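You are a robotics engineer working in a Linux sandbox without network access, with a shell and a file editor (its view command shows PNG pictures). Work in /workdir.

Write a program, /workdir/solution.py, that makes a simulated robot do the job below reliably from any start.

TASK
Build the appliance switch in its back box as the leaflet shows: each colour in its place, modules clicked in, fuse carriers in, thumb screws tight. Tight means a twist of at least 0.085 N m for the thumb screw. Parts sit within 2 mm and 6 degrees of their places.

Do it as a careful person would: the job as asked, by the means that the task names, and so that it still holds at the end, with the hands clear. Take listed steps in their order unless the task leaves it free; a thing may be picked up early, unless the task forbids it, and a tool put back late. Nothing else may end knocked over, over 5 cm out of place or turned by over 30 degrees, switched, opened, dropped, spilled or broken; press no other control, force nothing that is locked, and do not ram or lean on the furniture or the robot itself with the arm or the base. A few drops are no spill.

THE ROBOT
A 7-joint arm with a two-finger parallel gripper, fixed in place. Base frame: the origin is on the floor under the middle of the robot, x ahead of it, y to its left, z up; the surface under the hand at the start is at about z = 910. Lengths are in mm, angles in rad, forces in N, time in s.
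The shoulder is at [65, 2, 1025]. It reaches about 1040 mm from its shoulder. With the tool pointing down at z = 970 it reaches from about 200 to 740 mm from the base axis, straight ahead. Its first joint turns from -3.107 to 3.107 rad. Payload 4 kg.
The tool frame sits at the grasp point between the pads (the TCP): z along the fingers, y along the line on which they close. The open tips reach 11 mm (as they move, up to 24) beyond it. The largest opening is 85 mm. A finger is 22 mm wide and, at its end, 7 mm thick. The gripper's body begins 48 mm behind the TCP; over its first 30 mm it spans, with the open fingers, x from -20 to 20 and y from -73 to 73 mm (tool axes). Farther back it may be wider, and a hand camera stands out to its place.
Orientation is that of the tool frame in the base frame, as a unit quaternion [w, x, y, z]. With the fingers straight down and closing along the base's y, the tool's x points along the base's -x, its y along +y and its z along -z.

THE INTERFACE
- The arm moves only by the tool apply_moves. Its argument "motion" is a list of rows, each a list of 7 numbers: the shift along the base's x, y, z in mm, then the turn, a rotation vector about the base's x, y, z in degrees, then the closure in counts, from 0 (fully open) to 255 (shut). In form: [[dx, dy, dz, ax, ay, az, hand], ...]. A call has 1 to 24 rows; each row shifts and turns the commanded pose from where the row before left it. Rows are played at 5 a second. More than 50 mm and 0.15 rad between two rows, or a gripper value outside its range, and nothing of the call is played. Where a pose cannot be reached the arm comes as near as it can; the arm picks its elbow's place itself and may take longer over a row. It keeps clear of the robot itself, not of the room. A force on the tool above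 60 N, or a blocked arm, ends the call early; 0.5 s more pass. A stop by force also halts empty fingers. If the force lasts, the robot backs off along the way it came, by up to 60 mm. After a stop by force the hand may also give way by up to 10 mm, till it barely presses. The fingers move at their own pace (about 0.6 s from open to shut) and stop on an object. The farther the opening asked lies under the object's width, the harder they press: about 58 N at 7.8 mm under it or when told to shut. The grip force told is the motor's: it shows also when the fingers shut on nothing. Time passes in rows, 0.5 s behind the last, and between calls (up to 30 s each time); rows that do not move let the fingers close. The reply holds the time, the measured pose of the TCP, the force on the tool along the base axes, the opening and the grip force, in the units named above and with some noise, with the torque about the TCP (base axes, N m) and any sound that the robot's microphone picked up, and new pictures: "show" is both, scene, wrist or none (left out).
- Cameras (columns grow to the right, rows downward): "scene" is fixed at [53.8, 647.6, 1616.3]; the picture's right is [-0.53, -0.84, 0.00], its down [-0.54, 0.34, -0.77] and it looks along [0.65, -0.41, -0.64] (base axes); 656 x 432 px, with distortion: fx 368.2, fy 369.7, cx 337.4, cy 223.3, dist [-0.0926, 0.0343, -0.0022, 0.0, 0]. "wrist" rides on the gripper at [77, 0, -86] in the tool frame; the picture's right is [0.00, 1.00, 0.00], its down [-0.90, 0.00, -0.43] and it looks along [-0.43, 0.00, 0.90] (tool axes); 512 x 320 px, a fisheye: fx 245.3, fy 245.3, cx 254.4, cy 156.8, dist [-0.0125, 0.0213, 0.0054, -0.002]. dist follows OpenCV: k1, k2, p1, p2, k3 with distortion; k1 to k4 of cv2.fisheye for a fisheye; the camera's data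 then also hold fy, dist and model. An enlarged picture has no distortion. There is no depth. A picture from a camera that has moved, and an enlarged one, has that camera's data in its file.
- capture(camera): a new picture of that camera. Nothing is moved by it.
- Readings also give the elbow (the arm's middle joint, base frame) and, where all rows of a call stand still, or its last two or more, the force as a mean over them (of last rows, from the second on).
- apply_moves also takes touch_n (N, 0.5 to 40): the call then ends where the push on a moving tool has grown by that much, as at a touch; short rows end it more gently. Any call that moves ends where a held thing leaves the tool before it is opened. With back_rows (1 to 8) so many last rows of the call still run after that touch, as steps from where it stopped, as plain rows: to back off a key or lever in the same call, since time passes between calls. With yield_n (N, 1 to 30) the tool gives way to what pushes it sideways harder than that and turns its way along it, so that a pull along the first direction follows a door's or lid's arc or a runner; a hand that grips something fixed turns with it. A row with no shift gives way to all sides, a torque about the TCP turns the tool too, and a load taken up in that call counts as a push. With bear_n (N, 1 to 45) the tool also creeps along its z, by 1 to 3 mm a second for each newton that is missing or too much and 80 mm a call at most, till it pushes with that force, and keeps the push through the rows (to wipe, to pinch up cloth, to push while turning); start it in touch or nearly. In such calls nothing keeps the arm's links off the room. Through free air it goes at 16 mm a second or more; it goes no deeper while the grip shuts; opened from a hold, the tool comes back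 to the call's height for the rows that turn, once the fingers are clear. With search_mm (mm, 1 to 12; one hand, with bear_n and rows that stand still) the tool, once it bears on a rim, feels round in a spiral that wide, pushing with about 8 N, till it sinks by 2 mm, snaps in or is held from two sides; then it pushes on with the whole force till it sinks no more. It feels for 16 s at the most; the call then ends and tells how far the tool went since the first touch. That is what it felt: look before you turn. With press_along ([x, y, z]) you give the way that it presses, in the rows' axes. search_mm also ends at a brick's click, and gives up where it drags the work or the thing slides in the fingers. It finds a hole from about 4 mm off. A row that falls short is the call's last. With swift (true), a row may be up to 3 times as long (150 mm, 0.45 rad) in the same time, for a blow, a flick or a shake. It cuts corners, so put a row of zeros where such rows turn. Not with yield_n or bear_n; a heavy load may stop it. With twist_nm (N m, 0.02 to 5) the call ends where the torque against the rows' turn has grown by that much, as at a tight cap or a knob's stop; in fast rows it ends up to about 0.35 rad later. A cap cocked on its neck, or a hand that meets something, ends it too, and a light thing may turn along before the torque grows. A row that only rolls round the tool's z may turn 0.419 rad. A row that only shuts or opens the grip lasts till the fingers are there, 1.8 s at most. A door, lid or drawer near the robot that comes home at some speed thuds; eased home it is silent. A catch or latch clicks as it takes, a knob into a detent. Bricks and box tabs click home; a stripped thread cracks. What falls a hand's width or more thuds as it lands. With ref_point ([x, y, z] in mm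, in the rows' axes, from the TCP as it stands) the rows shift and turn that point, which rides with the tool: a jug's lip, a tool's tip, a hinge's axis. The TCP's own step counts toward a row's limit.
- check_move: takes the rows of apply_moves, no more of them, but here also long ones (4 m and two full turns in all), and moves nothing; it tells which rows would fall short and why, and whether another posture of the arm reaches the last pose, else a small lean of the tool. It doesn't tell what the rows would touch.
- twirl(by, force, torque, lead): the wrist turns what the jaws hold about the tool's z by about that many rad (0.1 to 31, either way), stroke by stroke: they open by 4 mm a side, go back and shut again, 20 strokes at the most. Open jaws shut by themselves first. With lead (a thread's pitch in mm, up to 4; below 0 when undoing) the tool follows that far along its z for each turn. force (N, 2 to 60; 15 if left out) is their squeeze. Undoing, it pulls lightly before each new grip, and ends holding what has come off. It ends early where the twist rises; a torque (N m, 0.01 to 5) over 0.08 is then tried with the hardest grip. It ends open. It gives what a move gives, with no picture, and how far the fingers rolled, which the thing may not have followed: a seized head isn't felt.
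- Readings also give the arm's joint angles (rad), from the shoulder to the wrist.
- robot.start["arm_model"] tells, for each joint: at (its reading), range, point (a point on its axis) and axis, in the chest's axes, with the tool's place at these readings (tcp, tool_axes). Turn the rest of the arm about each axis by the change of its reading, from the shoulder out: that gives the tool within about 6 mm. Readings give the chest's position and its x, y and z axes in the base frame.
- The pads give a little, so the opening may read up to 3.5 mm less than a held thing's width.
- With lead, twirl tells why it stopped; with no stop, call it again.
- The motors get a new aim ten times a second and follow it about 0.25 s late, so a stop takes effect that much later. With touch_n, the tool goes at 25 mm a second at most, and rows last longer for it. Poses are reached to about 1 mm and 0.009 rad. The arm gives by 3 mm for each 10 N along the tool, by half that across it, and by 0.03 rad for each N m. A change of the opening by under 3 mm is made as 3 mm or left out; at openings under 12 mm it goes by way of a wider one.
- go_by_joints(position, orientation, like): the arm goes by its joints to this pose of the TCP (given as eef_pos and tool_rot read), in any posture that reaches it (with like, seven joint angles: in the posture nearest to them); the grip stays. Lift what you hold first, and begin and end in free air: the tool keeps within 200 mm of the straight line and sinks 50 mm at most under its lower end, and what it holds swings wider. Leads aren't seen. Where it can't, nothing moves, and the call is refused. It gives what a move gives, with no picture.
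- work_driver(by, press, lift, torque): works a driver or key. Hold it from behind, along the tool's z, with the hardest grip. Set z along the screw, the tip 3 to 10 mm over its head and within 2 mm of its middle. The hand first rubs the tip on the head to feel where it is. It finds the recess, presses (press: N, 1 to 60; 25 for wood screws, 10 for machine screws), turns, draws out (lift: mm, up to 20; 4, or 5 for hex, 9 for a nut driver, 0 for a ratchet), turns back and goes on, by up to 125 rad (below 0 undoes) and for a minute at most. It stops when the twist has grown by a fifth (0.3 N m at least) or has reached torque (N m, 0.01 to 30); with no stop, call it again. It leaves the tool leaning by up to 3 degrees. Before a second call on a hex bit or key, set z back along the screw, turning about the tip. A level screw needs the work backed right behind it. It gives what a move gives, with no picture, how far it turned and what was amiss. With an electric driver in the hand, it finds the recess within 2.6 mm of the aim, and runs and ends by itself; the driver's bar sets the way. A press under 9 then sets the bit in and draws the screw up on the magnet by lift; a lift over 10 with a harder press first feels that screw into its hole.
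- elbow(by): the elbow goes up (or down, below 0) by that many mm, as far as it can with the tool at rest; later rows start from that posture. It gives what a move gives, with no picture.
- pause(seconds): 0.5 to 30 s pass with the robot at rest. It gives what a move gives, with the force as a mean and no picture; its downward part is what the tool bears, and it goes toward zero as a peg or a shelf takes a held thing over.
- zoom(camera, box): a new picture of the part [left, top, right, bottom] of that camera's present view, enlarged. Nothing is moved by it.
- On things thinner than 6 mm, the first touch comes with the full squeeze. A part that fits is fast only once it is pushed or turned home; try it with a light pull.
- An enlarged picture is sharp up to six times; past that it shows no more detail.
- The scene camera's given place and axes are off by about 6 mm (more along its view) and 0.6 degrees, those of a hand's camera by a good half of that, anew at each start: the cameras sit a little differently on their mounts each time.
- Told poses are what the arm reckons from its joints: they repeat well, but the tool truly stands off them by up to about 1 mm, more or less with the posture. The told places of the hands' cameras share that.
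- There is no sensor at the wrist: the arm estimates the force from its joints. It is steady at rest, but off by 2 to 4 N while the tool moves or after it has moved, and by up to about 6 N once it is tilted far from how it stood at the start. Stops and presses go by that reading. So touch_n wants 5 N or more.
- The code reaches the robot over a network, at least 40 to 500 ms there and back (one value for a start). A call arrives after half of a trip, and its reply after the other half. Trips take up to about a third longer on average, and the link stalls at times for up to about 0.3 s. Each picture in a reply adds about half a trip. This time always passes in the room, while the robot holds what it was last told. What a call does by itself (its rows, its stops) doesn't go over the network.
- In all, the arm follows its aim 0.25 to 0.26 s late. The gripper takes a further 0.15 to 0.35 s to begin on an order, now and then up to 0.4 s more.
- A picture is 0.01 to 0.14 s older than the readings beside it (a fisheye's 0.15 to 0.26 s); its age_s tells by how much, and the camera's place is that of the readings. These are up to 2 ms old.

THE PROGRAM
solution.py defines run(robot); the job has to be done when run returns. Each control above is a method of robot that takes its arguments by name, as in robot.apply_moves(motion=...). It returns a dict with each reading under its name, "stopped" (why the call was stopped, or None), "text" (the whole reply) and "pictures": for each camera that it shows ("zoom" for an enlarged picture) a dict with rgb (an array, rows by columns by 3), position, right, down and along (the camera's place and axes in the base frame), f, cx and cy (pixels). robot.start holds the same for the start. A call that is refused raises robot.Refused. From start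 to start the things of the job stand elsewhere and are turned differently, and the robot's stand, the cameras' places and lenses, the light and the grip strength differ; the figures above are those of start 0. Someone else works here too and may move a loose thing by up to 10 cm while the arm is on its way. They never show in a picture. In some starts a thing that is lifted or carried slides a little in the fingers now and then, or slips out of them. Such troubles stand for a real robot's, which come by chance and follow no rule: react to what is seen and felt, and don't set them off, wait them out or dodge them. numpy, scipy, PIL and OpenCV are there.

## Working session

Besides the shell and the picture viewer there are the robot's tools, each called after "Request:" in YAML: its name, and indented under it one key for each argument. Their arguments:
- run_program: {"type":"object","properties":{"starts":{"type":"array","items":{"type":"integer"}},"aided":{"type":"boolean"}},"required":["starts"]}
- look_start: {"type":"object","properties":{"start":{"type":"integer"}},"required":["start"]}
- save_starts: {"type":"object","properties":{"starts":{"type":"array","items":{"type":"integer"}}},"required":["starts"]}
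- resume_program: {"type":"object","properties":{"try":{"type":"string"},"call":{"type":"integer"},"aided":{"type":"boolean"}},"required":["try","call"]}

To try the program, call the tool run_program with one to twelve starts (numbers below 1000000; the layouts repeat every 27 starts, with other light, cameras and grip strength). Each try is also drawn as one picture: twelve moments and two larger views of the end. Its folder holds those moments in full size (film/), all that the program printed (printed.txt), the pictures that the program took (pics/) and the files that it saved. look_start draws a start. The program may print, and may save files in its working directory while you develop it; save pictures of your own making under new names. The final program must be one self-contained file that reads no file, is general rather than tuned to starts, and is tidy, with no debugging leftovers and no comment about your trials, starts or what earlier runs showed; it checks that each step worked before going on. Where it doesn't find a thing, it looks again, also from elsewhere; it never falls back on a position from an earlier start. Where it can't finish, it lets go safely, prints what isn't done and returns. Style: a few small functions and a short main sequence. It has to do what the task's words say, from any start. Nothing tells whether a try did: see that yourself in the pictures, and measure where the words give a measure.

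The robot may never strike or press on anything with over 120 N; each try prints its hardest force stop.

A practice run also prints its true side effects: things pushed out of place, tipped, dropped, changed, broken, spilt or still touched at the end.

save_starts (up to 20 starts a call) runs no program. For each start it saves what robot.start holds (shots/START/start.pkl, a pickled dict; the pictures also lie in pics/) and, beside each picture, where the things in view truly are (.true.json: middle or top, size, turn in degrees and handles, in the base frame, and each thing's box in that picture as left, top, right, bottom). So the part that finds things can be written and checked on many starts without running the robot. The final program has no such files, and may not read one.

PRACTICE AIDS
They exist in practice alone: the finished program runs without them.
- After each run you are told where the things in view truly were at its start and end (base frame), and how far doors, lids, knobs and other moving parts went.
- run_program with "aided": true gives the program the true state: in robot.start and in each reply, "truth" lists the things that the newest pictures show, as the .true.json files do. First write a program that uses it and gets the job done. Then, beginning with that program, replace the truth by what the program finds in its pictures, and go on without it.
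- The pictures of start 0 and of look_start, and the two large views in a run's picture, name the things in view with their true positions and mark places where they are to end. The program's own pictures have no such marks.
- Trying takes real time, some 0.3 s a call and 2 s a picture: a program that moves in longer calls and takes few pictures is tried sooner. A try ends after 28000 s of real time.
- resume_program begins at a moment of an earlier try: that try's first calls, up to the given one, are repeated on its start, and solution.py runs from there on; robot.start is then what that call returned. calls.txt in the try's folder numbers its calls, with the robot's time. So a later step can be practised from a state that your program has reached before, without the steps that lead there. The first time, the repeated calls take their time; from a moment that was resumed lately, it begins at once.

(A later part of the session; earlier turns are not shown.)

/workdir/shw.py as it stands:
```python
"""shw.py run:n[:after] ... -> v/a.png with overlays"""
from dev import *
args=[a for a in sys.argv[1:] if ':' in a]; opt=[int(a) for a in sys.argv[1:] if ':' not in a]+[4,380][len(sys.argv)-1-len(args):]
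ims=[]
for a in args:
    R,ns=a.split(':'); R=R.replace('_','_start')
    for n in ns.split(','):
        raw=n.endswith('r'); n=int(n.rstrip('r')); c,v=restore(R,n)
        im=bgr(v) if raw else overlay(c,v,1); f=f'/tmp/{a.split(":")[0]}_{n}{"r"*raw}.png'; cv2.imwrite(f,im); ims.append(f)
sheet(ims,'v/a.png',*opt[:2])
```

Request:
run_program:
  starts: [14,15,16,17,18,19,20,21,22,23,24,25]
  aided: false

```text
start 14: the program ran to its end; ended at 1541 s after 577 calls; force stops 0; side effects: none; picture: runs/025_start14/film.png
truly, at the start (base frame, mm): grid frame middle [476.0, -134.0, 914.0], turned 141.0 degrees; grid frame middle [617.0, -226.0, 914.0], turned 95.0 degrees; fuse carrier middle [573.0, -76.0, 922.0], turned 50.0 degrees; fuse carrier middle [419.0, 335.0, 922.0], turned 175.0 degrees; fuse carrier middle [483.0, 261.0, 922.0], turned 140.0 degrees; fuse carrier middle [452.0, 310.0, 922.0], turned -173.0 degrees; face plate middle [443.0, -235.0, 936.0], turned -90.0 degrees; red switch module middle [547.0, 295.0, 923.0], turned -32.0 degrees; fuse module middle [596.0, 67.0, 923.0], turned 177.0 degrees; blue switch module middle [634.0, 189.0, 923.0], turned -83.0 degrees; fuse module middle [548.0, 172.0, 923.0], turned 137.0 degrees; green switch module middle [381.0, 254.0, 923.0], turned -130.0 degrees; fuse module middle [546.0, 401.0, 923.0], turned 66.0 degrees; yellow switch module middle [436.0, 429.0, 923.0], turned 173.0 degrees; fuse module middle [639.0, 329.0, 923.0], turned -153.0 degrees; thumb screw middle [635.0, 6.0, 917.0], turned 131.0 degrees
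truly, at the end (base frame, mm): fuse carrier middle [510.0, 63.0, 974.0], turned 90.0 degrees; fuse carrier middle [449.0, 8.0, 974.0], turned -90.0 degrees; fuse carrier middle [510.0, 8.0, 974.0], turned 90.0 degrees; fuse carrier middle [448.0, 64.0, 974.0], turned -90.0 degrees; face plate middle [478.0, 50.0, 964.0], turned -90.0 degrees; red switch module middle [509.0, 92.0, 958.0], turned -90.0 degrees; fuse module middle [510.0, 64.0, 956.0], turned -90.0 degrees; blue switch module middle [509.0, 36.0, 958.0], turned -90.0 degrees; fuse module middle [510.0, 8.0, 956.0], turned -90.0 degrees; green switch module middle [448.0, 92.0, 958.0], turned -90.0 degrees; fuse module middle [448.0, 8.0, 956.0], turned -90.0 degrees; yellow switch module middle [448.0, 36.0, 958.0], turned -90.0 degrees; fuse module middle [448.0, 64.0, 956.0], turned -90.0 degrees; thumb screw middle [478.0, 110.0, 970.0], turned 98.0 degrees; thumb screw middle [478.0, -11.0, 970.0], turned -114.0 degrees; leaflet middle [803.0, 111.0, 1043.0], turned -92.0 degrees

start 15: the program ran to its end; ended at 1763 s after 609 calls; force stops 0; side effects: none; picture: runs/025_start15/film.png
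truly, at the start (base frame, mm): grid frame middle [579.0, -90.0, 914.0], turned -18.0 degrees; grid frame middle [737.0, -159.0, 914.0], turned -90.0 degrees; fuse carrier middle [755.0, -9.0, 922.0], turned 115.0 degrees; fuse carrier middle [527.0, 468.0, 922.0], turned -77.0 degrees; fuse carrier middle [648.0, 185.0, 922.0], turned -98.0 degrees; fuse carrier middle [615.0, 261.0, 922.0], turned -119.0 degrees; face plate middle [543.0, -235.0, 936.0], turned -90.0 degrees; red switch module middle [662.0, 360.0, 923.0], turned 62.0 degrees; fuse module middle [480.0, 309.0, 923.0], turned -96.0 degrees; blue switch module middle [520.0, 179.0, 923.0], turned 111.0 degrees; fuse module middle [521.0, 393.0, 923.0], turned -125.0 degrees; green switch module middle [701.0, 266.0, 923.0], turned 16.0 degrees; fuse module middle [739.0, 91.0, 923.0], turned -178.0 degrees; yellow switch module middle [696.0, 16.0, 923.0], turned 141.0 degrees; fuse module middle [702.0, 191.0, 923.0], turned 99.0 degrees; thumb screw middle [470.0, 4.0, 917.0], turned -72.0 degrees
truly, at the end (base frame, mm): fuse carrier middle [610.0, 8.0, 974.0], turned 90.0 degrees; fuse carrier middle [547.0, 7.0, 974.0], turned -90.0 degrees; fuse carrier middle [610.0, 63.0, 974.0], turned -90.0 degrees; fuse carrier middle [547.0, 63.0, 974.0], turned -90.0 degrees; face plate middle [578.0, 50.0, 964.0], turned -90.0 degrees; red switch module middle [610.0, 92.0, 958.0], turned -90.0 degrees; fuse module middle [547.0, 64.0, 956.0], turned -90.0 degrees; blue switch module middle [610.0, 36.0, 958.0], turned -90.0 degrees; fuse module middle [548.0, 8.0, 956.0], turned -90.0 degrees; green switch module middle [547.0, 92.0, 958.0], turned -90.0 degrees; fuse module middle [610.0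, 64.0, 956.0], turned -90.0 degrees; yellow switch module middle [547.0, 36.0, 958.0], turned -90.0 degrees; fuse module middle [610.0, 8.0, 956.0], turned -90.0 degrees; thumb screw middle [578.0, 110.0, 970.0], turned 80.0 degrees; thumb screw middle [578.0, -11.0, 970.0], turned -117.0 degrees; leaflet middle [909.0, 126.0, 1043.0], turned -95.0 degrees

start 16: the program ran to its end; ended at 1309 s after 560 calls; force stops 0; side effects: none; picture: runs/025_start16/film.png
truly, at the start (base frame, mm): grid frame middle [475.0, -145.0, 914.0], turned 10.0 degrees; grid frame middle [653.0, -158.0, 914.0], turned 34.0 degrees; fuse carrier middle [416.0, 6.0, 922.0], turned -131.0 degrees; fuse carrier middle [495.0, 385.0, 922.0], turned 2.0 degrees; fuse carrier middle [603.0, 371.0, 922.0], turned 94.0 degrees; fuse carrier middle [426.0, 389.0, 922.0], turned -1.0 degrees; face plate middle [493.0, -285.0, 936.0], turned -90.0 degrees; red switch module middle [678.0, 300.0, 923.0], turned 178.0 degrees; fuse module middle [614.0, 143.0, 923.0], turned -56.0 degrees; blue switch module middle [686.0, 32.0, 923.0], turned -65.0 degrees; fuse module middle [616.0, 232.0, 923.0], turned 90.0 degrees; green switch module middle [427.0, 248.0, 923.0], turned -168.0 degrees; fuse module middle [492.0, 446.0, 923.0], turned -93.0 degrees; yellow switch module middle [504.0, 239.0, 923.0], turned 72.0 degrees; fuse module middle [542.0, 330.0, 923.0], turned 23.0 degrees; thumb screw middle [690.0, -44.0, 917.0], turned -32.0 degrees
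truly, at the end (base frame, mm): grid frame middle [559.0, 0.0, 956.0], turned 90.0 degrees; grid frame middle [498.0, 0.0, 956.0], turned 90.0 degrees; fuse carrier middle [416.0, 6.0, 922.0], turned -131.0 degrees; fuse carrier middle [495.0, 385.0, 922.0], turned 2.0 degrees; fuse carrier middle [603.0, 371.0, 922.0], turned 94.0 degrees; fuse carrier middle [426.0, 389.0, 922.0], turned -1.0 degrees; face plate middle [493.0, -285.0, 936.0], turned -90.0 degrees; red switch module middle [559.0, 42.0, 958.0], turned -90.0 degrees; fuse module middle [560.0, 14.0, 956.0], turned -90.0 degrees; blue switch module middle [559.0, -14.0, 958.0], turned -90.0 degrees; fuse module middle [560.0, -42.0, 956.0], turned -90.0 degrees; green switch module middle [498.0, 42.0, 958.0], turned -90.0 degrees; fuse module middle [492.0, 446.0, 923.0], turned -93.0 degrees; yellow switch module middle [498.0, -14.0, 958.0], turned -90.0 degrees; fuse module middle [498.0, 14.0, 956.0], turned -90.0 degrees; thumb screw middle [690.0, -44.0, 917.0], turned -32.0 degrees
Stopped, as no fuse module was found. Not fitted: fuse module, face plate, thumb screw, thumb screw, fuse carrier, fuse carrier, fuse carrier, fuse carrier

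start 17: the program ran to its end; ended at 1762 s after 624 calls; force stops 0; side effects: none; picture: runs/025_start17/film.png
truly, at the start (base frame, mm): grid frame middle [279.0, -478.0, 914.0], turned -43.0 degrees; grid frame middle [421.0, -755.0, 914.0], turned 126.0 degrees; fuse carrier middle [369.0, -288.0, 922.0], turned -117.0 degrees; fuse carrier middle [540.0, -440.0, 922.0], turned -16.0 degrees; fuse carrier middle [538.0, -384.0, 922.0], turned -67.0 degrees; fuse carrier middle [606.0, -59.0, 922.0], turned 147.0 degrees; face plate middle [182.0, -585.0, 936.0], turned -135.0 degrees; red switch module middle [426.0, -251.0, 923.0], turned -165.0 degrees; fuse module middle [446.0, -570.0, 923.0], turned 157.0 degrees; blue switch module middle [693.0, -176.0, 923.0], turned -113.0 degrees; fuse module middle [516.0, -308.0, 923.0], turned 137.0 degrees; green switch module middle [641.0, -226.0, 923.0], turned 179.0 degrees; fuse module middle [514.0, -166.0, 923.0], turned 27.0 degrees; yellow switch module middle [686.0, -308.0, 923.0], turned -163.0 degrees; fuse module middle [588.0, -325.0, 923.0], turned 168.0 degrees; thumb screw middle [592.0, -434.0, 917.0], turned 37.0 degrees
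truly, at the end (base frame, mm): fuse carrier middle [397.0, -377.0, 974.0], turned -136.0 degrees; fuse carrier middle [441.0, -420.0, 974.0], turned 44.0 degrees; fuse carrier middle [402.0, -460.0, 974.0], turned -136.0 degrees; fuse carrier middle [357.0, -416.0, 974.0], turned -136.0 degrees; face plate middle [408.0, -409.0, 964.0], turned -135.0 degrees; red switch module middle [461.0, -401.0, 958.0], turned -135.0 degrees; fuse module middle [401.0, -460.0, 956.0], turned -136.0 degrees; blue switch module middle [421.0, -441.0, 958.0], turned -136.0 degrees; fuse module middle [441.0, -421.0, 956.0], turned -136.0 degrees; green switch module middle [417.0, -358.0, 958.0], turned -135.0 degrees; fuse module middle [357.0, -417.0, 956.0], turned -136.0 degrees; yellow switch module middle [377.0, -397.0, 958.0], turned -136.0 degrees; fuse module middle [397.0, -377.0, 956.0], turned -136.0 degrees; thumb screw middle [451.0, -366.0, 970.0], turned 50.0 degrees; thumb screw middle [366.0, -451.0, 970.0], turned -160.0 degrees; leaflet middle [677.0, -592.0, 1043.0], turned -133.0 degrees

start 18: the program ran to its end; ended at 1743 s after 612 calls; force stops 0; side effects: none; picture: runs/025_start18/film.png
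truly, at the start (base frame, mm): grid frame middle [450.0, 10.0, 914.0], turned -4.0 degrees; grid frame middle [605.0, -20.0, 914.0], turned 2.0 degrees; fuse carrier middle [672.0, 505.0, 922.0], turned 154.0 degrees; fuse carrier middle [422.0, 264.0, 922.0], turned -129.0 degrees; fuse carrier middle [611.0, 452.0, 922.0], turned -42.0 degrees; fuse carrier middle [545.0, 358.0, 922.0], turned 8.0 degrees; face plate middle [443.0, -135.0, 936.0], turned -90.0 degrees; red switch module middle [349.0, 241.0, 923.0], turned -175.0 degrees; fuse module middle [591.0, 207.0, 923.0], turned -13.0 degrees; blue switch module middle [490.0, 388.0, 923.0], turned -154.0 degrees; fuse module middle [592.0, 79.0, 923.0], turned 20.0 degrees; green switch module middle [479.0, 475.0, 923.0], turned -110.0 degrees; fuse module middle [425.0, 355.0, 923.0], turned 19.0 degrees; yellow switch module middle [624.0, 333.0, 923.0], turned -3.0 degrees; fuse module middle [544.0, 500.0, 923.0], turned 179.0 degrees; thumb screw middle [715.0, -26.0, 917.0], turned -89.0 degrees
truly, at the end (base frame, mm): fuse carrier middle [448.0, 108.0, 974.0], turned 90.0 degrees; fuse carrier middle [510.0, 164.0, 974.0], turned -90.0 degrees; fuse carrier middle [448.0, 164.0, 974.0], turned -90.0 degrees; fuse carrier middle [510.0, 107.0, 974.0], turned 90.0 degrees; face plate middle [478.0, 150.0, 964.0], turned -90.0 degrees; red switch module middle [510.0, 192.0, 958.0], turned -90.0 degrees; fuse module middle [510.0, 164.0, 956.0], turned -90.0 degrees; blue switch module middle [510.0, 136.0, 958.0], turned -90.0 degrees; fuse module middle [510.0, 108.0, 956.0], turned -90.0 degrees; green switch module middle [448.0, 192.0, 958.0], turned -90.0 degrees; fuse module middle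 [448.0, 164.0, 956.0], turned -90.0 degrees; yellow switch module middle [448.0, 136.0, 958.0], turned -90.0 degrees; fuse module middle [448.0, 108.0, 956.0], turned -90.0 degrees; thumb screw middle [478.0, 89.0, 970.0], turned -119.0 degrees; thumb screw middle [478.0, 210.0, 970.0], turned -51.0 degrees; leaflet middle [804.0, 226.0, 1043.0], turned -93.0 degrees

start 19: the program ran to its end; ended at 1513 s after 551 calls; force stops 0; side effects: none; picture: runs/025_start19/film.png
truly, at the start (base frame, mm): grid frame middle [361.0, -73.0, 914.0], turned 91.0 degrees; grid frame middle [603.0, -123.0, 914.0], turned -40.0 degrees; fuse carrier middle [618.0, 255.0, 922.0], turned 143.0 degrees; fuse carrier middle [642.0, 319.0, 922.0], turned -143.0 degrees; fuse carrier middle [371.0, 435.0, 922.0], turned 144.0 degrees; fuse carrier middle [500.0, 163.0, 922.0], turned -116.0 degrees; face plate middle [443.0, -235.0, 936.0], turned -90.0 degrees; red switch module middle [445.0, 240.0, 923.0], turned -13.0 degrees; fuse module middle [570.0, 201.0, 923.0], turned -14.0 degrees; blue switch module middle [495.0, 336.0, 923.0], turned -114.0 degrees; fuse module middle [516.0, 420.0, 923.0], turned 33.0 degrees; green switch module middle [615.0, 99.0, 923.0], turned 9.0 degrees; fuse module middle [652.0, 171.0, 923.0], turned -178.0 degrees; yellow switch module middle [416.0, 338.0, 923.0], turned 68.0 degrees; fuse module middle [363.0, 176.0, 923.0], turned -92.0 degrees; thumb screw middle [678.0, -303.0, 917.0], turned -3.0 degrees
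truly, at the end (base frame, mm): fuse carrier middle [511.0, 8.0, 974.0], turned 90.0 degrees; fuse carrier middle [448.0, 64.0, 974.0], turned -90.0 degrees; fuse carrier middle [447.0, 8.0, 974.0], turned 89.0 degrees; fuse carrier middle [510.0, 63.0, 974.0], turned -90.0 degrees; face plate middle [478.0, 50.0, 964.0], turned -90.0 degrees; red switch module middle [510.0, 92.0, 958.0], turned -90.0 degrees; fuse module middle [510.0, 64.0, 956.0], turned -90.0 degrees; blue switch module middle [510.0, 36.0, 958.0], turned -90.0 degrees; fuse module middle [448.0, 8.0, 956.0], turned -91.0 degrees; green switch module middle [447.0, 92.0, 958.0], turned -90.0 degrees; fuse module middle [510.0, 8.0, 956.0], turned -90.0 degrees; yellow switch module middle [448.0, 36.0, 958.0], turned -90.0 degrees; fuse module middle [448.0, 64.0, 956.0], turned -90.0 degrees; thumb screw middle [478.0, -11.0, 970.0], turned -104.0 degrees; thumb screw middle [478.0, 110.0, 970.0], turned 76.0 degrees; leaflet middle [803.0, 102.0, 1043.0], turned -94.0 degrees

start 20: the program ran to its end; ended at 1492 s after 573 calls; force stops 0; side effects: none; picture: runs/025_start20/film.png
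truly, at the start (base frame, mm): grid frame middle [701.0, 173.0, 914.0], turned -152.0 degrees; grid frame middle [573.0, 282.0, 914.0], turned -21.0 degrees; fuse carrier middle [307.0, 521.0, 922.0], turned -121.0 degrees; fuse carrier middle [442.0, 150.0, 922.0], turned 126.0 degrees; fuse carrier middle [193.0, 578.0, 922.0], turned -113.0 degrees; fuse carrier middle [316.0, 388.0, 922.0], turned 143.0 degrees; face plate middle [550.0, 6.0, 936.0], turned -45.0 degrees; red switch module middle [233.0, 391.0, 923.0], turned 101.0 degrees; fuse module middle [54.0, 411.0, 923.0], turned 45.0 degrees; blue switch module middle [133.0, 538.0, 923.0], turned -41.0 degrees; fuse module middle [400.0, 391.0, 923.0], turned 123.0 degrees; green switch module middle [138.0, 350.0, 923.0], turned -82.0 degrees; fuse module middle [241.0, 544.0, 923.0], turned 32.0 degrees; yellow switch module middle [171.0, 471.0, 923.0], turned 65.0 degrees; fuse module middle [205.0, 247.0, 923.0], turned 58.0 degrees; thumb screw middle [596.0, 239.0, 919.0], turned -68.0 degrees
truly, at the end (base frame, mm): fuse carrier middle [342.0, 220.0, 974.0], turned -45.0 degrees; fuse carrier middle [386.0, 265.0, 974.0], turned 135.0 degrees; fuse carrier middle [382.0, 181.0, 974.0], turned -45.0 degrees; fuse carrier middle [426.0, 225.0, 974.0], turned 135.0 degrees; face plate middle [374.0, 232.0, 964.0], turned -45.0 degrees; red switch module middle [366.0, 284.0, 958.0], turned -45.0 degrees; fuse module middle [382.0, 181.0, 956.0], turned -45.0 degrees; blue switch module middle [406.0, 245.0, 958.0], turned -45.0 degrees; fuse module middle [386.0, 265.0, 956.0], turned -45.0 degrees; green switch module middle [323.0, 241.0, 958.0], turned -45.0 degrees; fuse module middle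 [342.0, 221.0, 956.0], turned -45.0 degrees; yellow switch module middle [362.0, 201.0, 958.0], turned -45.0 degrees; fuse module middle [426.0, 225.0, 956.0], turned -45.0 degrees; thumb screw middle [416.0, 189.0, 970.0], turned -118.0 degrees; thumb screw middle [331.0, 275.0, 970.0], turned -58.0 degrees; top right new kitchen units drawer middle [515.0, 228.0, 778.0], slid to 0.0 (shut 0.0, open 475.0)
truly, parts that move: top right new kitchen units drawer slides from 0 (shut) to 475 (open) mm: 0 at the start, 0 to 0 on the way, 0 at the end

start 21: the program ran to its end; ended at 2010 s after 796 calls; force stops 0; side effects: grid plate on the floor; picture: runs/025_start21/film.png
truly, at the start (base frame, mm): grid frame middle [502.0, -120.0, 914.0], turned -49.0 degrees; grid frame middle [719.0, -121.0, 914.0], turned 105.0 degrees; fuse carrier middle [694.0, 217.0, 922.0], turned 153.0 degrees; fuse carrier middle [625.0, -115.0, 922.0], turned -75.0 degrees; fuse carrier middle [759.0, 31.0, 922.0], turned -12.0 degrees; fuse carrier middle [472.0, 276.0, 922.0], turned -156.0 degrees; face plate middle [543.0, -235.0, 936.0], turned -90.0 degrees; red switch module middle [654.0, 352.0, 923.0], turned 22.0 degrees; fuse module middle [455.0, 63.0, 923.0], turned -76.0 degrees; blue switch module middle [555.0, 401.0, 923.0], turned 105.0 degrees; fuse module middle [602.0, 183.0, 923.0], turned 7.0 degrees; green switch module middle [456.0, 139.0, 923.0], turned -63.0 degrees; fuse module middle [536.0, 270.0, 923.0], turned -141.0 degrees; yellow switch module middle [759.0, 153.0, 923.0], turned -89.0 degrees; fuse module middle [713.0, 93.0, 923.0], turned 14.0 degrees; thumb screw middle [456.0, -7.0, 917.0], turned -9.0 degrees
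truly, at the end (base frame, mm): grid frame middle [609.0, 50.0, 956.0], turned 90.0 degrees; grid frame middle [548.0, 50.0, 956.0], turned 90.0 degrees; fuse carrier middle [694.0, 217.0, 922.0], turned 153.0 degrees; fuse carrier middle [625.0, -115.0, 922.0], turned -75.0 degrees; fuse carrier middle [759.0, 31.0, 922.0], turned -12.0 degrees; fuse carrier middle [472.0, 276.0, 922.0], turned -156.0 degrees; red switch module middle [610.0, 92.0, 958.0], turned -90.0 degrees; fuse module middle [610.0, 8.0, 956.0], turned -91.0 degrees; blue switch module middle [609.0, 36.0, 958.0], turned -90.0 degrees; fuse module middle [548.0, 64.0, 956.0], turned -90.0 degrees; green switch module middle [548.0, 92.0, 958.0], turned -90.0 degrees; fuse module middle [548.0, 8.0, 956.0], turned -90.0 degrees; yellow switch module middle [548.0, 36.0, 958.0], turned -90.0 degrees; fuse module middle [610.0, 64.0, 956.0], turned -90.0 degrees; thumb screw middle [456.0, -7.0, 917.0], turned -9.0 degrees; thumb screw middle [702.0, -217.0, 917.0], turned -25.0 degrees
Stopped, as no face plate was found. Not fitted: face plate, thumb screw, thumb screw, fuse carrier, fuse carrier, fuse carrier, fuse carrier

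start 22: the program ran to its end; ended at 1012 s after 407 calls; force stops 0; side effects: none; picture: runs/025_start22/film.png
truly, at the start (base frame, mm): grid frame middle [492.0, -142.0, 914.0], turned 7.0 degrees; grid frame middle [651.0, -164.0, 914.0], turned -5.0 degrees; fuse carrier middle [654.0, 207.0, 922.0], turned 180.0 degrees; fuse carrier middle [523.0, 318.0, 922.0], turned -113.0 degrees; fuse carrier middle [557.0, 251.0, 922.0], turned 146.0 degrees; fuse carrier middle [606.0, 119.0, 922.0], turned -122.0 degrees; face plate middle [493.0, -285.0, 936.0], turned -90.0 degrees; red switch module middle [539.0, 140.0, 923.0], turned -12.0 degrees; fuse module middle [679.0, 131.0, 923.0], turned 14.0 degrees; blue switch module middle [440.0, 128.0, 923.0], turned -52.0 degrees; fuse module middle [682.0, -79.0, 923.0], turned -14.0 degrees; green switch module middle [389.0, 239.0, 923.0], turned 42.0 degrees; fuse module middle [694.0, -7.0, 923.0], turned -106.0 degrees; yellow switch module middle [444.0, 319.0, 923.0], turned 54.0 degrees; fuse module middle [647.0, 291.0, 923.0], turned -179.0 degrees; thumb screw middle [542.0, -195.0, 917.0], turned -116.0 degrees
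truly, at the end (base frame, mm): grid frame middle [560.0, 0.0, 956.0], turned 90.0 degrees; grid frame middle [497.0, 0.0, 956.0], turned -90.0 degrees; fuse carrier middle [654.0, 207.0, 922.0], turned 180.0 degrees; fuse carrier middle [523.0, 318.0, 922.0], turned -113.0 degrees; fuse carrier middle [557.0, 251.0, 922.0], turned 146.0 degrees; fuse carrier middle [606.0, 119.0, 922.0], turned -122.0 degrees; face plate middle [493.0, -285.0, 936.0], turned -90.0 degrees; red switch module middle [560.0, 42.0, 958.0], turned -90.0 degrees; fuse module middle [679.0, 131.0, 923.0], turned 14.0 degrees; blue switch module middle [560.0, -14.0, 958.0], turned -90.0 degrees; fuse module middle [682.0, -79.0, 923.0], turned -14.0 degrees; green switch module middle [485.0, 172.0, 930.0], turned 114.0 degrees; fuse module middle [694.0, -7.0, 923.0], turned -106.0 degrees; yellow switch module middle [444.0, 319.0, 923.0], turned 54.0 degrees; fuse module middle [647.0, 291.0, 923.0], turned -179.0 degrees; thumb screw middle [740.0, -268.0, 917.0], turned -16.0 degrees
Stopped, as the move was stopped: stopped in row 7: the held thing left the tool; the commanded pose is now the measured one. Not fitted: green switch, yellow switch, fuse module, fuse module, fuse module, fuse module, face plate, thumb screw, thumb screw, fuse carrier, fuse carrier, fuse carrier, fuse carrier

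start 23: the program ran to its end; ended at 1661 s after 628 calls; force stops 0; side effects: none; picture: runs/025_start23/film.png
truly, at the start (base frame, mm): grid frame middle [462.0, -80.0, 914.0], turned -5.0 degrees; grid frame middle [635.0, -82.0, 914.0], turned 10.0 degrees; fuse carrier middle [486.0, 489.0, 922.0], turned 78.0 degrees; fuse carrier middle [422.0, -9.0, 922.0], turned 134.0 degrees; fuse carrier middle [500.0, 320.0, 922.0], turned -11.0 degrees; fuse carrier middle [683.0, 339.0, 922.0], turned -23.0 degrees; face plate middle [493.0, -235.0, 936.0], turned -90.0 degrees; red switch module middle [431.0, 251.0, 923.0], turned 7.0 degrees; fuse module middle [507.0, 256.0, 923.0], turned -136.0 degrees; blue switch module middle [695.0, 15.0, 923.0], turned -15.0 degrees; fuse module middle [650.0, 124.0, 923.0], turned -105.0 degrees; green switch module middle [592.0, 380.0, 923.0], turned -20.0 degrees; fuse module middle [609.0, 295.0, 923.0], turned 145.0 degrees; yellow switch module middle [553.0, 188.0, 923.0], turned 174.0 degrees; fuse module middle [464.0, 417.0, 923.0], turned -57.0 degrees; thumb screw middle [694.0, -58.0, 924.0], turned 25.0 degrees
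truly, at the end (base frame, mm): fuse carrier middle [498.0, 8.0, 974.0], turned 90.0 degrees; fuse carrier middle [560.0, 63.0, 974.0], turned 90.0 degrees; fuse carrier middle [560.0, 8.0, 974.0], turned -90.0 degrees; fuse carrier middle [497.0, 63.0, 974.0], turned -90.0 degrees; face plate middle [528.0, 50.0, 964.0], turned -90.0 degrees; red switch module middle [559.0, 92.0, 958.0], turned -90.0 degrees; fuse module middle [560.0, 8.0, 956.0], turned -90.0 degrees; blue switch module middle [560.0, 36.0, 958.0], turned -90.0 degrees; fuse module middle [560.0, 64.0, 956.0], turned 90.0 degrees; green switch module middle [497.0, 92.0, 958.0], turned -90.0 degrees; fuse module middle [498.0, 64.0, 956.0], turned -90.0 degrees; yellow switch module middle [498.0, 36.0, 958.0], turned -90.0 degrees; fuse module middle [498.0, 8.0, 956.0], turned -90.0 degrees; thumb screw middle [528.0, -11.0, 970.0], turned -46.0 degrees; thumb screw middle [528.0, 110.0, 970.0], turned 113.0 degrees; leaflet middle [838.0, 136.0, 1043.0], turned -89.0 degrees

start 24: the program ran to its end; ended at 1552 s after 543 calls; force stops 0; side effects: none; picture: runs/025_start24/film.png
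truly, at the start (base frame, mm): grid frame middle [488.0, 22.0, 914.0], turned 2.0 degrees; grid frame middle [642.0, 22.0, 914.0], turned -4.0 degrees; fuse carrier middle [421.0, 226.0, 922.0], turned -111.0 degrees; fuse carrier middle [582.0, 463.0, 922.0], turned -166.0 degrees; fuse carrier middle [592.0, 306.0, 922.0], turned 91.0 degrees; fuse carrier middle [402.0, 165.0, 922.0], turned 14.0 degrees; face plate middle [493.0, -135.0, 936.0], turned -90.0 degrees; red switch module middle [640.0, 142.0, 923.0], turned 88.0 degrees; fuse module middle [521.0, 290.0, 923.0], turned 153.0 degrees; blue switch module middle [544.0, 375.0, 923.0], turned -67.0 degrees; fuse module middle [701.0, 335.0, 923.0], turned 151.0 degrees; green switch module middle [631.0, 367.0, 923.0], turned 28.0 degrees; fuse module middle [714.0, 505.0, 923.0], turned -78.0 degrees; yellow switch module middle [694.0, 188.0, 923.0], turned -6.0 degrees; fuse module middle [443.0, 316.0, 923.0], turned -130.0 degrees; thumb screw middle [700.0, 88.0, 917.0], turned 65.0 degrees
truly, at the end (base frame, mm): fuse carrier middle [560.0, 108.0, 974.0], turned -90.0 degrees; fuse carrier middle [497.0, 163.0, 974.0], turned -90.0 degrees; fuse carrier middle [560.0, 163.0, 974.0], turned 90.0 degrees; fuse carrier middle [498.0, 108.0, 974.0], turned 90.0 degrees; face plate middle [528.0, 149.0, 964.0], turned -90.0 degrees; red switch module middle [559.0, 192.0, 958.0], turned -90.0 degrees; fuse module middle [560.0, 164.0, 956.0], turned -90.0 degrees; blue switch module middle [560.0, 136.0, 958.0], turned -90.0 degrees; fuse module middle [498.0, 164.0, 956.0], turned -90.0 degrees; green switch module middle [497.0, 192.0, 958.0], turned -90.0 degrees; fuse module middle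 [498.0, 108.0, 956.0], turned -90.0 degrees; yellow switch module middle [498.0, 136.0, 958.0], turned -90.0 degrees; fuse module middle [560.0, 108.0, 956.0], turned -90.0 degrees; thumb screw middle [528.0, 210.0, 970.0], turned 104.0 degrees; thumb screw middle [528.0, 89.0, 970.0], turned -62.0 degrees; leaflet middle [852.0, 135.0, 1043.0], turned -88.0 degrees

start 25: the program ran to its end; ended at 1701 s after 590 calls; force stops 0; side effects: none; picture: runs/025_start25/film.png
truly, at the start (base frame, mm): grid frame middle [455.0, -109.0, 914.0], turned -9.0 degrees; grid frame middle [654.0, -155.0, 914.0], turned 90.0 degrees; fuse carrier middle [371.0, 326.0, 922.0], turned -114.0 degrees; fuse carrier middle [507.0, 222.0, 922.0], turned 175.0 degrees; fuse carrier middle [695.0, 443.0, 922.0], turned 164.0 degrees; fuse carrier middle [495.0, 180.0, 922.0], turned 74.0 degrees; face plate middle [443.0, -235.0, 936.0], turned -90.0 degrees; red switch module middle [652.0, 217.0, 923.0], turned 7.0 degrees; fuse module middle [625.0, 9.0, 923.0], turned -20.0 degrees; blue switch module middle [396.0, 187.0, 923.0], turned -54.0 degrees; fuse module middle [543.0, 326.0, 923.0], turned -70.0 degrees; green switch module middle [571.0, 237.0, 923.0], turned 168.0 degrees; fuse module middle [459.0, 352.0, 923.0], turned -81.0 degrees; yellow switch module middle [360.0, -26.0, 923.0], turned -37.0 degrees; fuse module middle [536.0, 405.0, 923.0], turned -1.0 degrees; thumb screw middle [625.0, -199.0, 922.0], turned -169.0 degrees
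truly, at the end (base frame, mm): fuse carrier middle [448.0, 64.0, 974.0], turned -90.0 degrees; fuse carrier middle [510.0, 8.0, 974.0], turned 90.0 degrees; fuse carrier middle [448.0, 8.0, 974.0], turned 90.0 degrees; fuse carrier middle [510.0, 63.0, 974.0], turned 90.0 degrees; face plate middle [478.0, 50.0, 964.0], turned -90.0 degrees; red switch module middle [510.0, 92.0, 958.0], turned -90.0 degrees; fuse module middle [510.0, 64.0, 956.0], turned -90.0 degrees; blue switch module middle [510.0, 36.0, 958.0], turned -90.0 degrees; fuse module middle [510.0, 8.0, 956.0], turned -90.0 degrees; green switch module middle [448.0, 92.0, 958.0], turned -90.0 degrees; fuse module middle [448.0, 64.0, 956.0], turned -90.0 degrees; yellow switch module middle [448.0, 36.0, 958.0], turned -90.0 degrees; fuse module middle [448.0, 8.0, 956.0], turned -90.0 degrees; thumb screw middle [478.0, 110.0, 970.0], turned 15.0 degrees; thumb screw middle [478.0, -11.0, 970.0], turned -121.0 degrees; leaflet middle [791.0, 178.0, 1043.0], turned -89.0 degrees
```

```bash
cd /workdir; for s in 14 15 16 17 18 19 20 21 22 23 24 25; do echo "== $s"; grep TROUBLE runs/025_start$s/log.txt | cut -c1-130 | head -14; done
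```

```text
== 14
[434 1113s] TROUBLE no thumb screw was found 
== 15
== 16
[309 668s] TROUBLE no fuse module was found 
[373 829s] TROUBLE no fuse module was found 
[435 984s] TROUBLE no fuse module was found 
[496 1134s] TROUBLE no fuse module was found 
[558 1298s] TROUBLE no fuse module was found 
== 17
[462 1231s] TROUBLE no thumb screw was found 
== 18
== 19
== 20
[139 281s] TROUBLE the blue switch could not be gripped 
[142 285s] TROUBLE the blue switch is not where it was 
[348 720s] TROUBLE the move was stopped: stopped in row 18: the held thing left the tool; the commanded pose is now the measured o
[401 818s] TROUBLE the move was stopped: stopped in row 24: the held thing left the tool; the commanded pose is now the measured o
== 21
[363 794s] TROUBLE the face plate is not where it was 
[415 924s] TROUBLE the face plate lay where it could not be gripped 
[497 1163s] TROUBLE no face plate was found 
[579 1405s] TROUBLE no face plate was found 
[661 1647s] TROUBLE no face plate was found 
[713 1774s] TROUBLE the face plate lay where it could not be gripped 
[795 2008s] TROUBLE no face plate was found 
== 22
[138 294s] TROUBLE no green switch was found 
[199 456s] TROUBLE no green switch was found 
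[262 626s] TROUBLE no green switch was found 
[324 793s] TROUBLE no green switch was found 
[406 1011s] TROUBLE the move was stopped: stopped in row 7: the held thing left the tool; the commanded pose is now the measured o
== 23
[261 559s] TROUBLE the move was stopped: stopped in row 4: the held thing left the tool; the commanded pose is now the measured on
[468 1178s] TROUBLE the move was stopped: stopped in row 14: the held thing left the tool; the commanded pose is now the measured 
== 24
== 25
```

View /workdir/runs/025_start16/film.png

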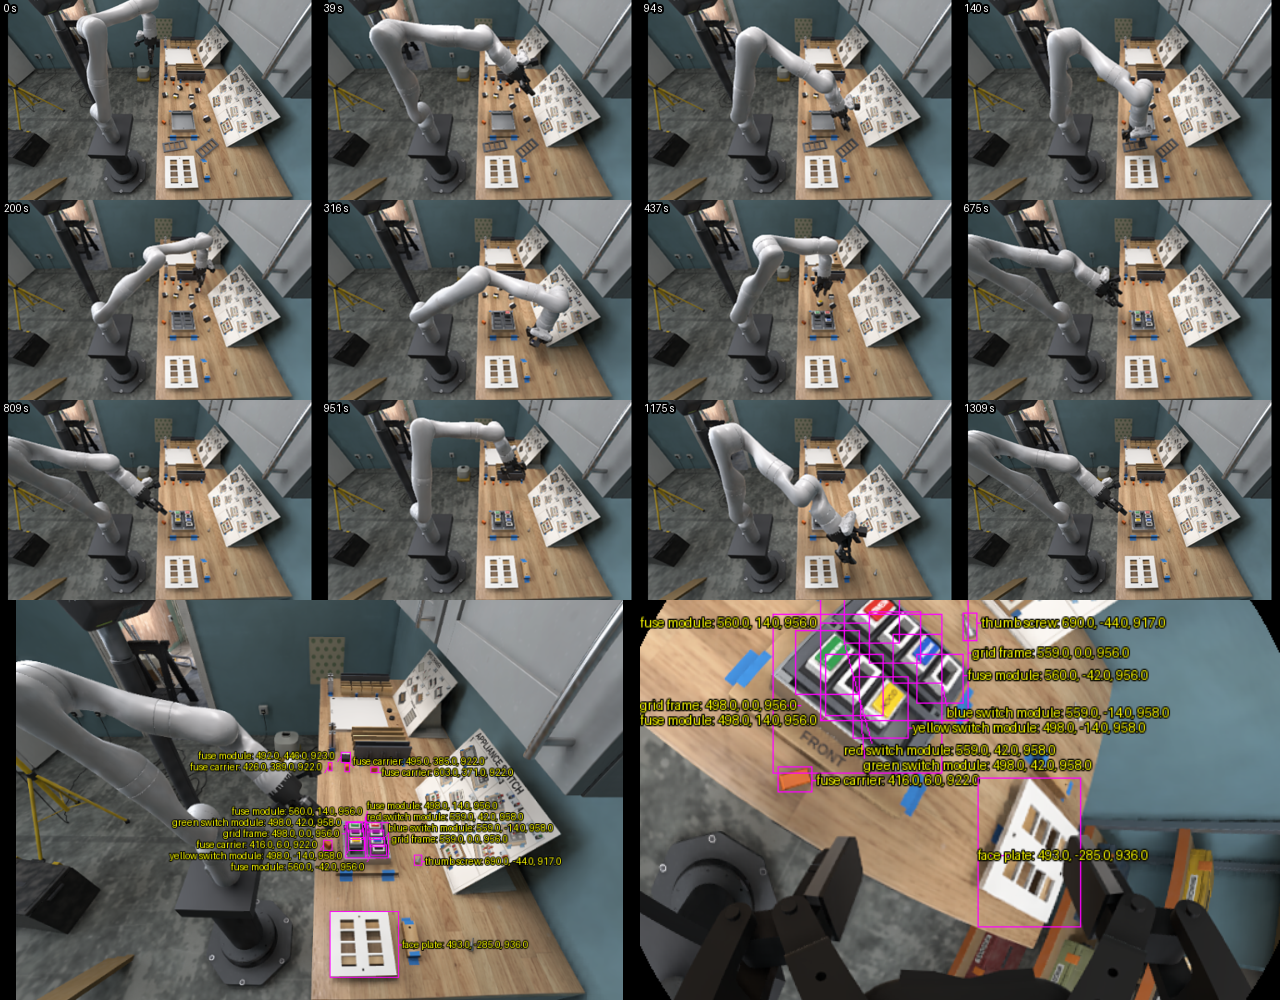

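```bash
cd /workdir && for s in 16 21 22; do echo "== $s"; grep -v "\]    \." runs/025_start$s/log.txt | grep -v " seen " | awk -F'[][ ]' -v s=$s '(s==16 && $2<60) || (s==21 && $2>=355 && $2<=500) || (s==22 && ($2<80 || $2>=324))' | cut -c1-150 | grep -v "rummaged\|mount" | head -60; done
```

```text
== 16
[5 10s] lookout 0 [532.5   -3.25 910.     0.     0.   -90.  ] 0.63
[17 39s] leaflet [-55.93 226.29   0.73  -0.51  -0.03   1.97] 0.78
[19 42s]   new blue switch [-31.8 159.1  12.6] up [1.  0.  0.1] m 0.64 s 0.68 (0.82, 192)
[19 42s]   new thumb screw [ 43.9 162.    7. ] up [0. 1. 0.] m 0.64 s 0.53 
[21 47s]   new fuse module [-232.3   88.6   12.5] up [1.  0.  0.1] m 0.62 s 0.59 (0.0, 192)
[21 47s]   new red switch [-300.   150.    12.3] up [ 1.  -0.   0.1] m 0.55 s 0.56 (0.93, 192)
[21 47s]   new fuse module [-143.5   86.2   12.5] up [1.  0.  0.1] m 0.56 s 0.61 (0.0, 192)
[23 52s]   new fuse carrier [-370.8   75.    11.9] up [0. 0. 1.] m 0.65 s 0.61 ([0.09, -0.01], 0.24)
[25 56s]   new fuse carrier [-385.3  -33.2   11.9] up [-0. -0.  1.] m 0.68 s 0.70 ([0.02, 0.01], 0.03)
[25 56s]   new fuse carrier [-389.6 -102.3   11.9] up [-0.  0.  1.] m 0.60 s 0.60 ([0.06, -0.0], 0.16)
[25 56s]   new yellow switch [-239.5  -24.6   12.5] up [ 1.  -0.   0.1] m 0.60 s 0.53 (0.62, 120)
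[25 56s]   new green switch [-248.7 -101.8   12.6] up [1.  0.  0.1] m 0.54 s 0.51 (0.64, 192)
[25 56s]   new fuse module [-330.3   14.    12.7] up [ 1.  -0.   0.1] m 0.57 s 0.70 (0.0, 192)
[29 68s]   new fuse carrier [  -6.2 -112.3   12. ] up [-0.  0.  1.] m 0.75 s 0.73 ([0.0, 0.01], 0.02)
[29 68s]   new grid frame [158.9 125.    4.1] up [0. 0. 1.] m 0.57 s 0.89 
[31 76s]   new grid frame [144.7 -52.8   4.7] up [0. 0. 1.] m 0.52 s 0.79 
[35 84s]   new thumb screw [290.3 239.6   7.1] up [-0.  1. -0.] m 0.61 s 0.54 
== 21
[355 779s] bore 7.32
[356 782s] pushed -3.88 [ 0.31 -0.88  3.88  1.36 -0.2  -0.12] True
[357 784s] off middle [ 0.08  1.53 -3.82]
[361 790s] stands fuse module [-0.56  2.45  0.85  0.48  0.77 -0.03] 0.67
[361 790s] plan face plate [(0, 2, 2.9), (1, 2, 6.0)] 4
[363 794s]   gone face plate [285.5 -33.7  26.1] up [0. 0. 1.] m -0.55 s 0.19 
[363 794s] TROUBLE the face plate is not where it was 
[366 799s] rummage face plate 0.0 [23.49 34.71 63.11]
[368 801s] rummage face plate 0.0 [23.23 35.28 63.03]
[398 849s] rummage face plate 0.3 [177.73 253.21  41.16]
[403 862s]   fallen face plate [ 63.5 175.5  60.2] up [0.6 0.1 0.8] m 0.00 s 0.00 
[411 908s] nudge face plate [ 63.5 175.5  60.2] up [0.6 0.1 0.8] m 0.00 s 0.00  [ 78.04 -44.83   0.  ] 59.76 False
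[415 924s] TROUBLE the face plate lay where it could not be gripped 
[418 930s] rummage face plate 0.0 [-32.12  36.02  62.67]
[420 932s] rummage face plate 0.0 [23.59 34.75 63.16]
[450 979s] rummage face plate 0.3 [147.37 269.98  67.15]
[455 993s] rummage face plate 0.3 [176.82 253.9   41.46]
[461 1038s] rummage face plate 0.3 [ -3.02 264.8   45.04]
[497 1163s] TROUBLE no face plate was found 
[500 1168s] rummage face plate 0.0 [23.66 34.7  63.31]
== 22
[4 8s] lookout 0 [529.5   -0.25 910.     0.     0.   -90.  ] 0.71
[16 37s] leaflet [-22.8  232.24   0.77  -0.55  -0.93   2.76] 0.72
[18 40s]   new fuse carrier [-206.5  126.8   12. ] up [0. 0. 1.] m 0.72 s 0.71 ([-0.01, -0.02], 0.03)
[18 40s]   new fuse module [ 78.7 153.9  12.7] up [ 1.  -0.   0.1] m 0.54 s 0.58 (0.0, 192)
[18 40s]   new fuse module [  7.1 166.7  12.3] up [1.  0.  0.1] m 0.68 s 0.65 (0.0, 192)
[18 40s]   new fuse module [-130.4  151.    12.6] up [1.  0.  0.1] m 0.48 s 0.53 (0.0, 167)
[20 45s]   new fuse carrier [-251.9   28.3   11.9] up [-0. -0.  1.] m 0.59 s 0.64 ([0.13, -0.0], 0.39)
[20 45s]   new fuse carrier [-119.    78.4   12. ] up [-0.  0.  1.] m 0.64 s 0.60 ([0.11, 0.03], 0.26)
[22 50s]   new fuse module [-291.   118.3   12.5] up [1.  0.  0.1] m 0.75 s 0.59 (0.0, 168)
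[24 54s]   new fuse carrier [-318.6   -5.4   11.9] up [-0.  0.  1.] m 0.71 s 0.69 ([0.0, -0.01], 0.01)
[24 54s]   new yellow switch [-320.2  -83.7   12.4] up [1.  0.  0.1] m 0.62 s 0.70 (0.74, 192)
[26 59s]   new blue switch [-128.3  -88.1   12.6] up [1.  0.  0.1] m 0.58 s 0.66 (0.87, 192)
[26 59s]   new red switch [-140.7   10.8   12.6] up [1.  0.  0.1] m 0.53 s 0.74 (0.88, 192)
[28 64s]   new grid frame [163.  122.5   3.8] up [-0.  0.  1.] m 0.53 s 0.97 
[28 64s]   new grid frame [140.7 -36.2   3.9] up [ 0. -0.  1.] m 0.52 s 0.94 
[30 71s]   new thumb screw [268.  211.3   7. ] up [0. 1. 0.] m 0.62 s 0.62 
[30 71s]   new thumb screw [195.4  13.5   7.1] up [ 0.  1. -0.] m 0.34 s 0.65 
[44 98s] plan grid frame [(0, 2, 1.3), (1, 2, 1.4)] 8
[48 108s] take grid frame 61 left 0.52 [ 0.46 -0.15 -0.2   0.18 -0.16 -0.03]
[52 116s] in hand [-0.14  0.17 -0.16] [-0.21  0.01  0.01] 0.82
[52 116s] host [ 0.27  0.12 -0.01  0.02 -0.01  0.16] 0.67
[54 118s] touch -0.35 [ 0.09 -0.34  0.35  0.15  0.21 -0.15]
[55 122s] pushed -0.65 [ 0.49 -0.34  0.65  0.03  0.44 -0.15] False
[56 123s] off middle [-0.32  0.51 -0.66]
[60 128s] stands grid frame [-0.95  0.26 -0.06  0.18  1.28  0.24] 0.8
[60 128s] plan grid frame [(0, 2, 1.2), (1, 2, 1.4)] 12
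[64 139s] take grid frame 61 left 0.22 [-0.05  0.21  0.04 -0.11  0.14  0.27]
[68 146s] in hand [-0.24  0.15  0.52] [ 0.06 -0.17 -0.  ] 0.87
[68 146s] host [ 0.25 -0.1   0.12 -0.03 -0.02  0.06] 0.69
[70 149s] touch 7.58 [-0.02  0.35 -7.58 -0.15 -0.02 -0.27]
[71 151s] bore -0.42
[72 154s] pushed -0.72 [0.66 0.14 0.73 0.08 0.43 0.19] False
[73 156s] off middle [ 0.47  0.02 -0.6 ]
[77 160s] stands grid frame [ 0.34 -0.06  0.32 -0.18 -0.46  0.01] 0.77
[77 160s] plan red switch [(0, 42, 1.7), (18, 42, 1.9), (18, 1, 1.2), (1, 1, 2.3)] 173
[324 793s] TROUBLE no green switch was found 
[327 800s] rummage module 0.06 [49.72 -1.37 19.92]
[329 801s] rummage module 0.06 [50.69 -1.32 19.92]
[353 846s] rummage module 0.43 [ 76.36 232.51  -2.56]
[357 854s] rummage module 0.39 [-294.38   -7.6    -2.32]
[361 878s] rummage module 0.36 [148.74  51.49  -2.56]
[377 944s]   new green switch [-239.6 -138.5   12.6] up [ 1.  -0.   0.1] m 0.55 s 0.58 (0.96, 192)
[377 944s] plan green switch [(0, 47, 1.2), (37, 47, 1.2), (37, 40, 1.5), (43, 40, 1.5), (43, 1, 1.2), (1, 1, 2.3)] 814
[381 957s] take green switch 42 left 0.87 [-0.48  0.66  0.32  0.23 -0.03  0.09]
[385 966s] put down green switch 2.46 [-201.12  -41.94   12.94   43.88  -75.86   48.48]
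[387 968s] plan green switch [(0, 40, 1.5), (43, 40, 1.5), (43, 1, 1.2), (1, 1, 2.3)] 217
[392 980s] take green switch 42 left 0.74 [ 0.69 -0.14  0.21  0.03 -0.28  0.05]
[396 991s] put down green switch -0.05 [-200.    -40.     22.     -0.     -0.   -119.91]
[398 994s] plan green switch [(0, 1, 1.2), (1, 1, 2.3)] 4
[403 1006s] take green switch 32 left 0.92 [ 0.83 -0.34 -0.22 -0.07  0.31  0.12]
[406 1011s] TROUBLE the move was stopped: stopped in row 7: the held thing left the tool; the commanded pose is now the measured one 
[407 1012s] end, cpu 422.21
```

```bash
cd /workdir && grep "face plate" runs/025_start21/log.txt | head -20 | cut -c1-150; python3 shw.py 025_21:361,363,403 3 500; ls runs/025_start21/ runs/025_start21/film; grep -n "heard\|thud" runs/025_start21/log.txt | grep -v snap | cut -c1-260 | head
```

```text
[31 78s]   seen face plate [285.2 -34.1  26.2] up [0. 0. 1.] m 0.75 s 0.70 
[33 84s]   seen face plate [285.5 -33.7  26.1] up [0. 0. 1.] m 0.78 s 0.81 
[361 790s] plan face plate [(0, 2, 2.9), (1, 2, 6.0)] 4
[363 794s]   gone face plate [285.5 -33.7  26.1] up [0. 0. 1.] m -0.55 s 0.19 
[363 794s] TROUBLE the face plate is not where it was 
[366 799s] rummage face plate 0.0 [23.49 34.71 63.11]
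[368 801s] rummage face plate 0.0 [23.23 35.28 63.03]
[398 849s] rummage face plate 0.3 [177.73 253.21  41.16]
[403 862s]   fallen face plate [ 63.5 175.5  60.2] up [0.6 0.1 0.8] m 0.00 s 0.00 
[411 908s] nudge face plate [ 63.5 175.5  60.2] up [0.6 0.1 0.8] m 0.00 s 0.00  [ 78.04 -44.83   0.  ] 59.76 False
[415 924s] TROUBLE the face plate lay where it could not be gripped 
[418 930s] rummage face plate 0.0 [-32.12  36.02  62.67]
[420 932s] rummage face plate 0.0 [23.59 34.75 63.16]
[450 979s] rummage face plate 0.3 [147.37 269.98  67.15]
[455 993s] rummage face plate 0.3 [176.82 253.9   41.46]
[461 1038s] rummage face plate 0.3 [ -3.02 264.8   45.04]
[497 1163s] TROUBLE no face plate was found 
[500 1168s] rummage face plate 0.0 [23.66 34.7  63.31]
[502 1170s] rummage face plate 0.0 [-32.24  35.93  63.4 ]
[532 1218s] rummage face plate 0.3 [147.   270.    66.14]
runs/025_start21/:
calls.pkl
calls.txt
film
film.png
log.txt
pics
printed.txt
solution.py
states.pkl

runs/025_start21/film:
00_0s.png
01_55s.png
02_116s.png
03_194s.png
04_303s.png
05_469s.png
06_652s.png
07_855s.png
08_1085s.png
09_1359s.png
10_1687s.png
11_2010s.png
103:[64 154s]    . ('apply_moves', {}, 23) [607.0, 49.7, 1002.5] F [-0.9, -0.4, -0.4] op 60.8 q3 -0.03 heard: thud
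```

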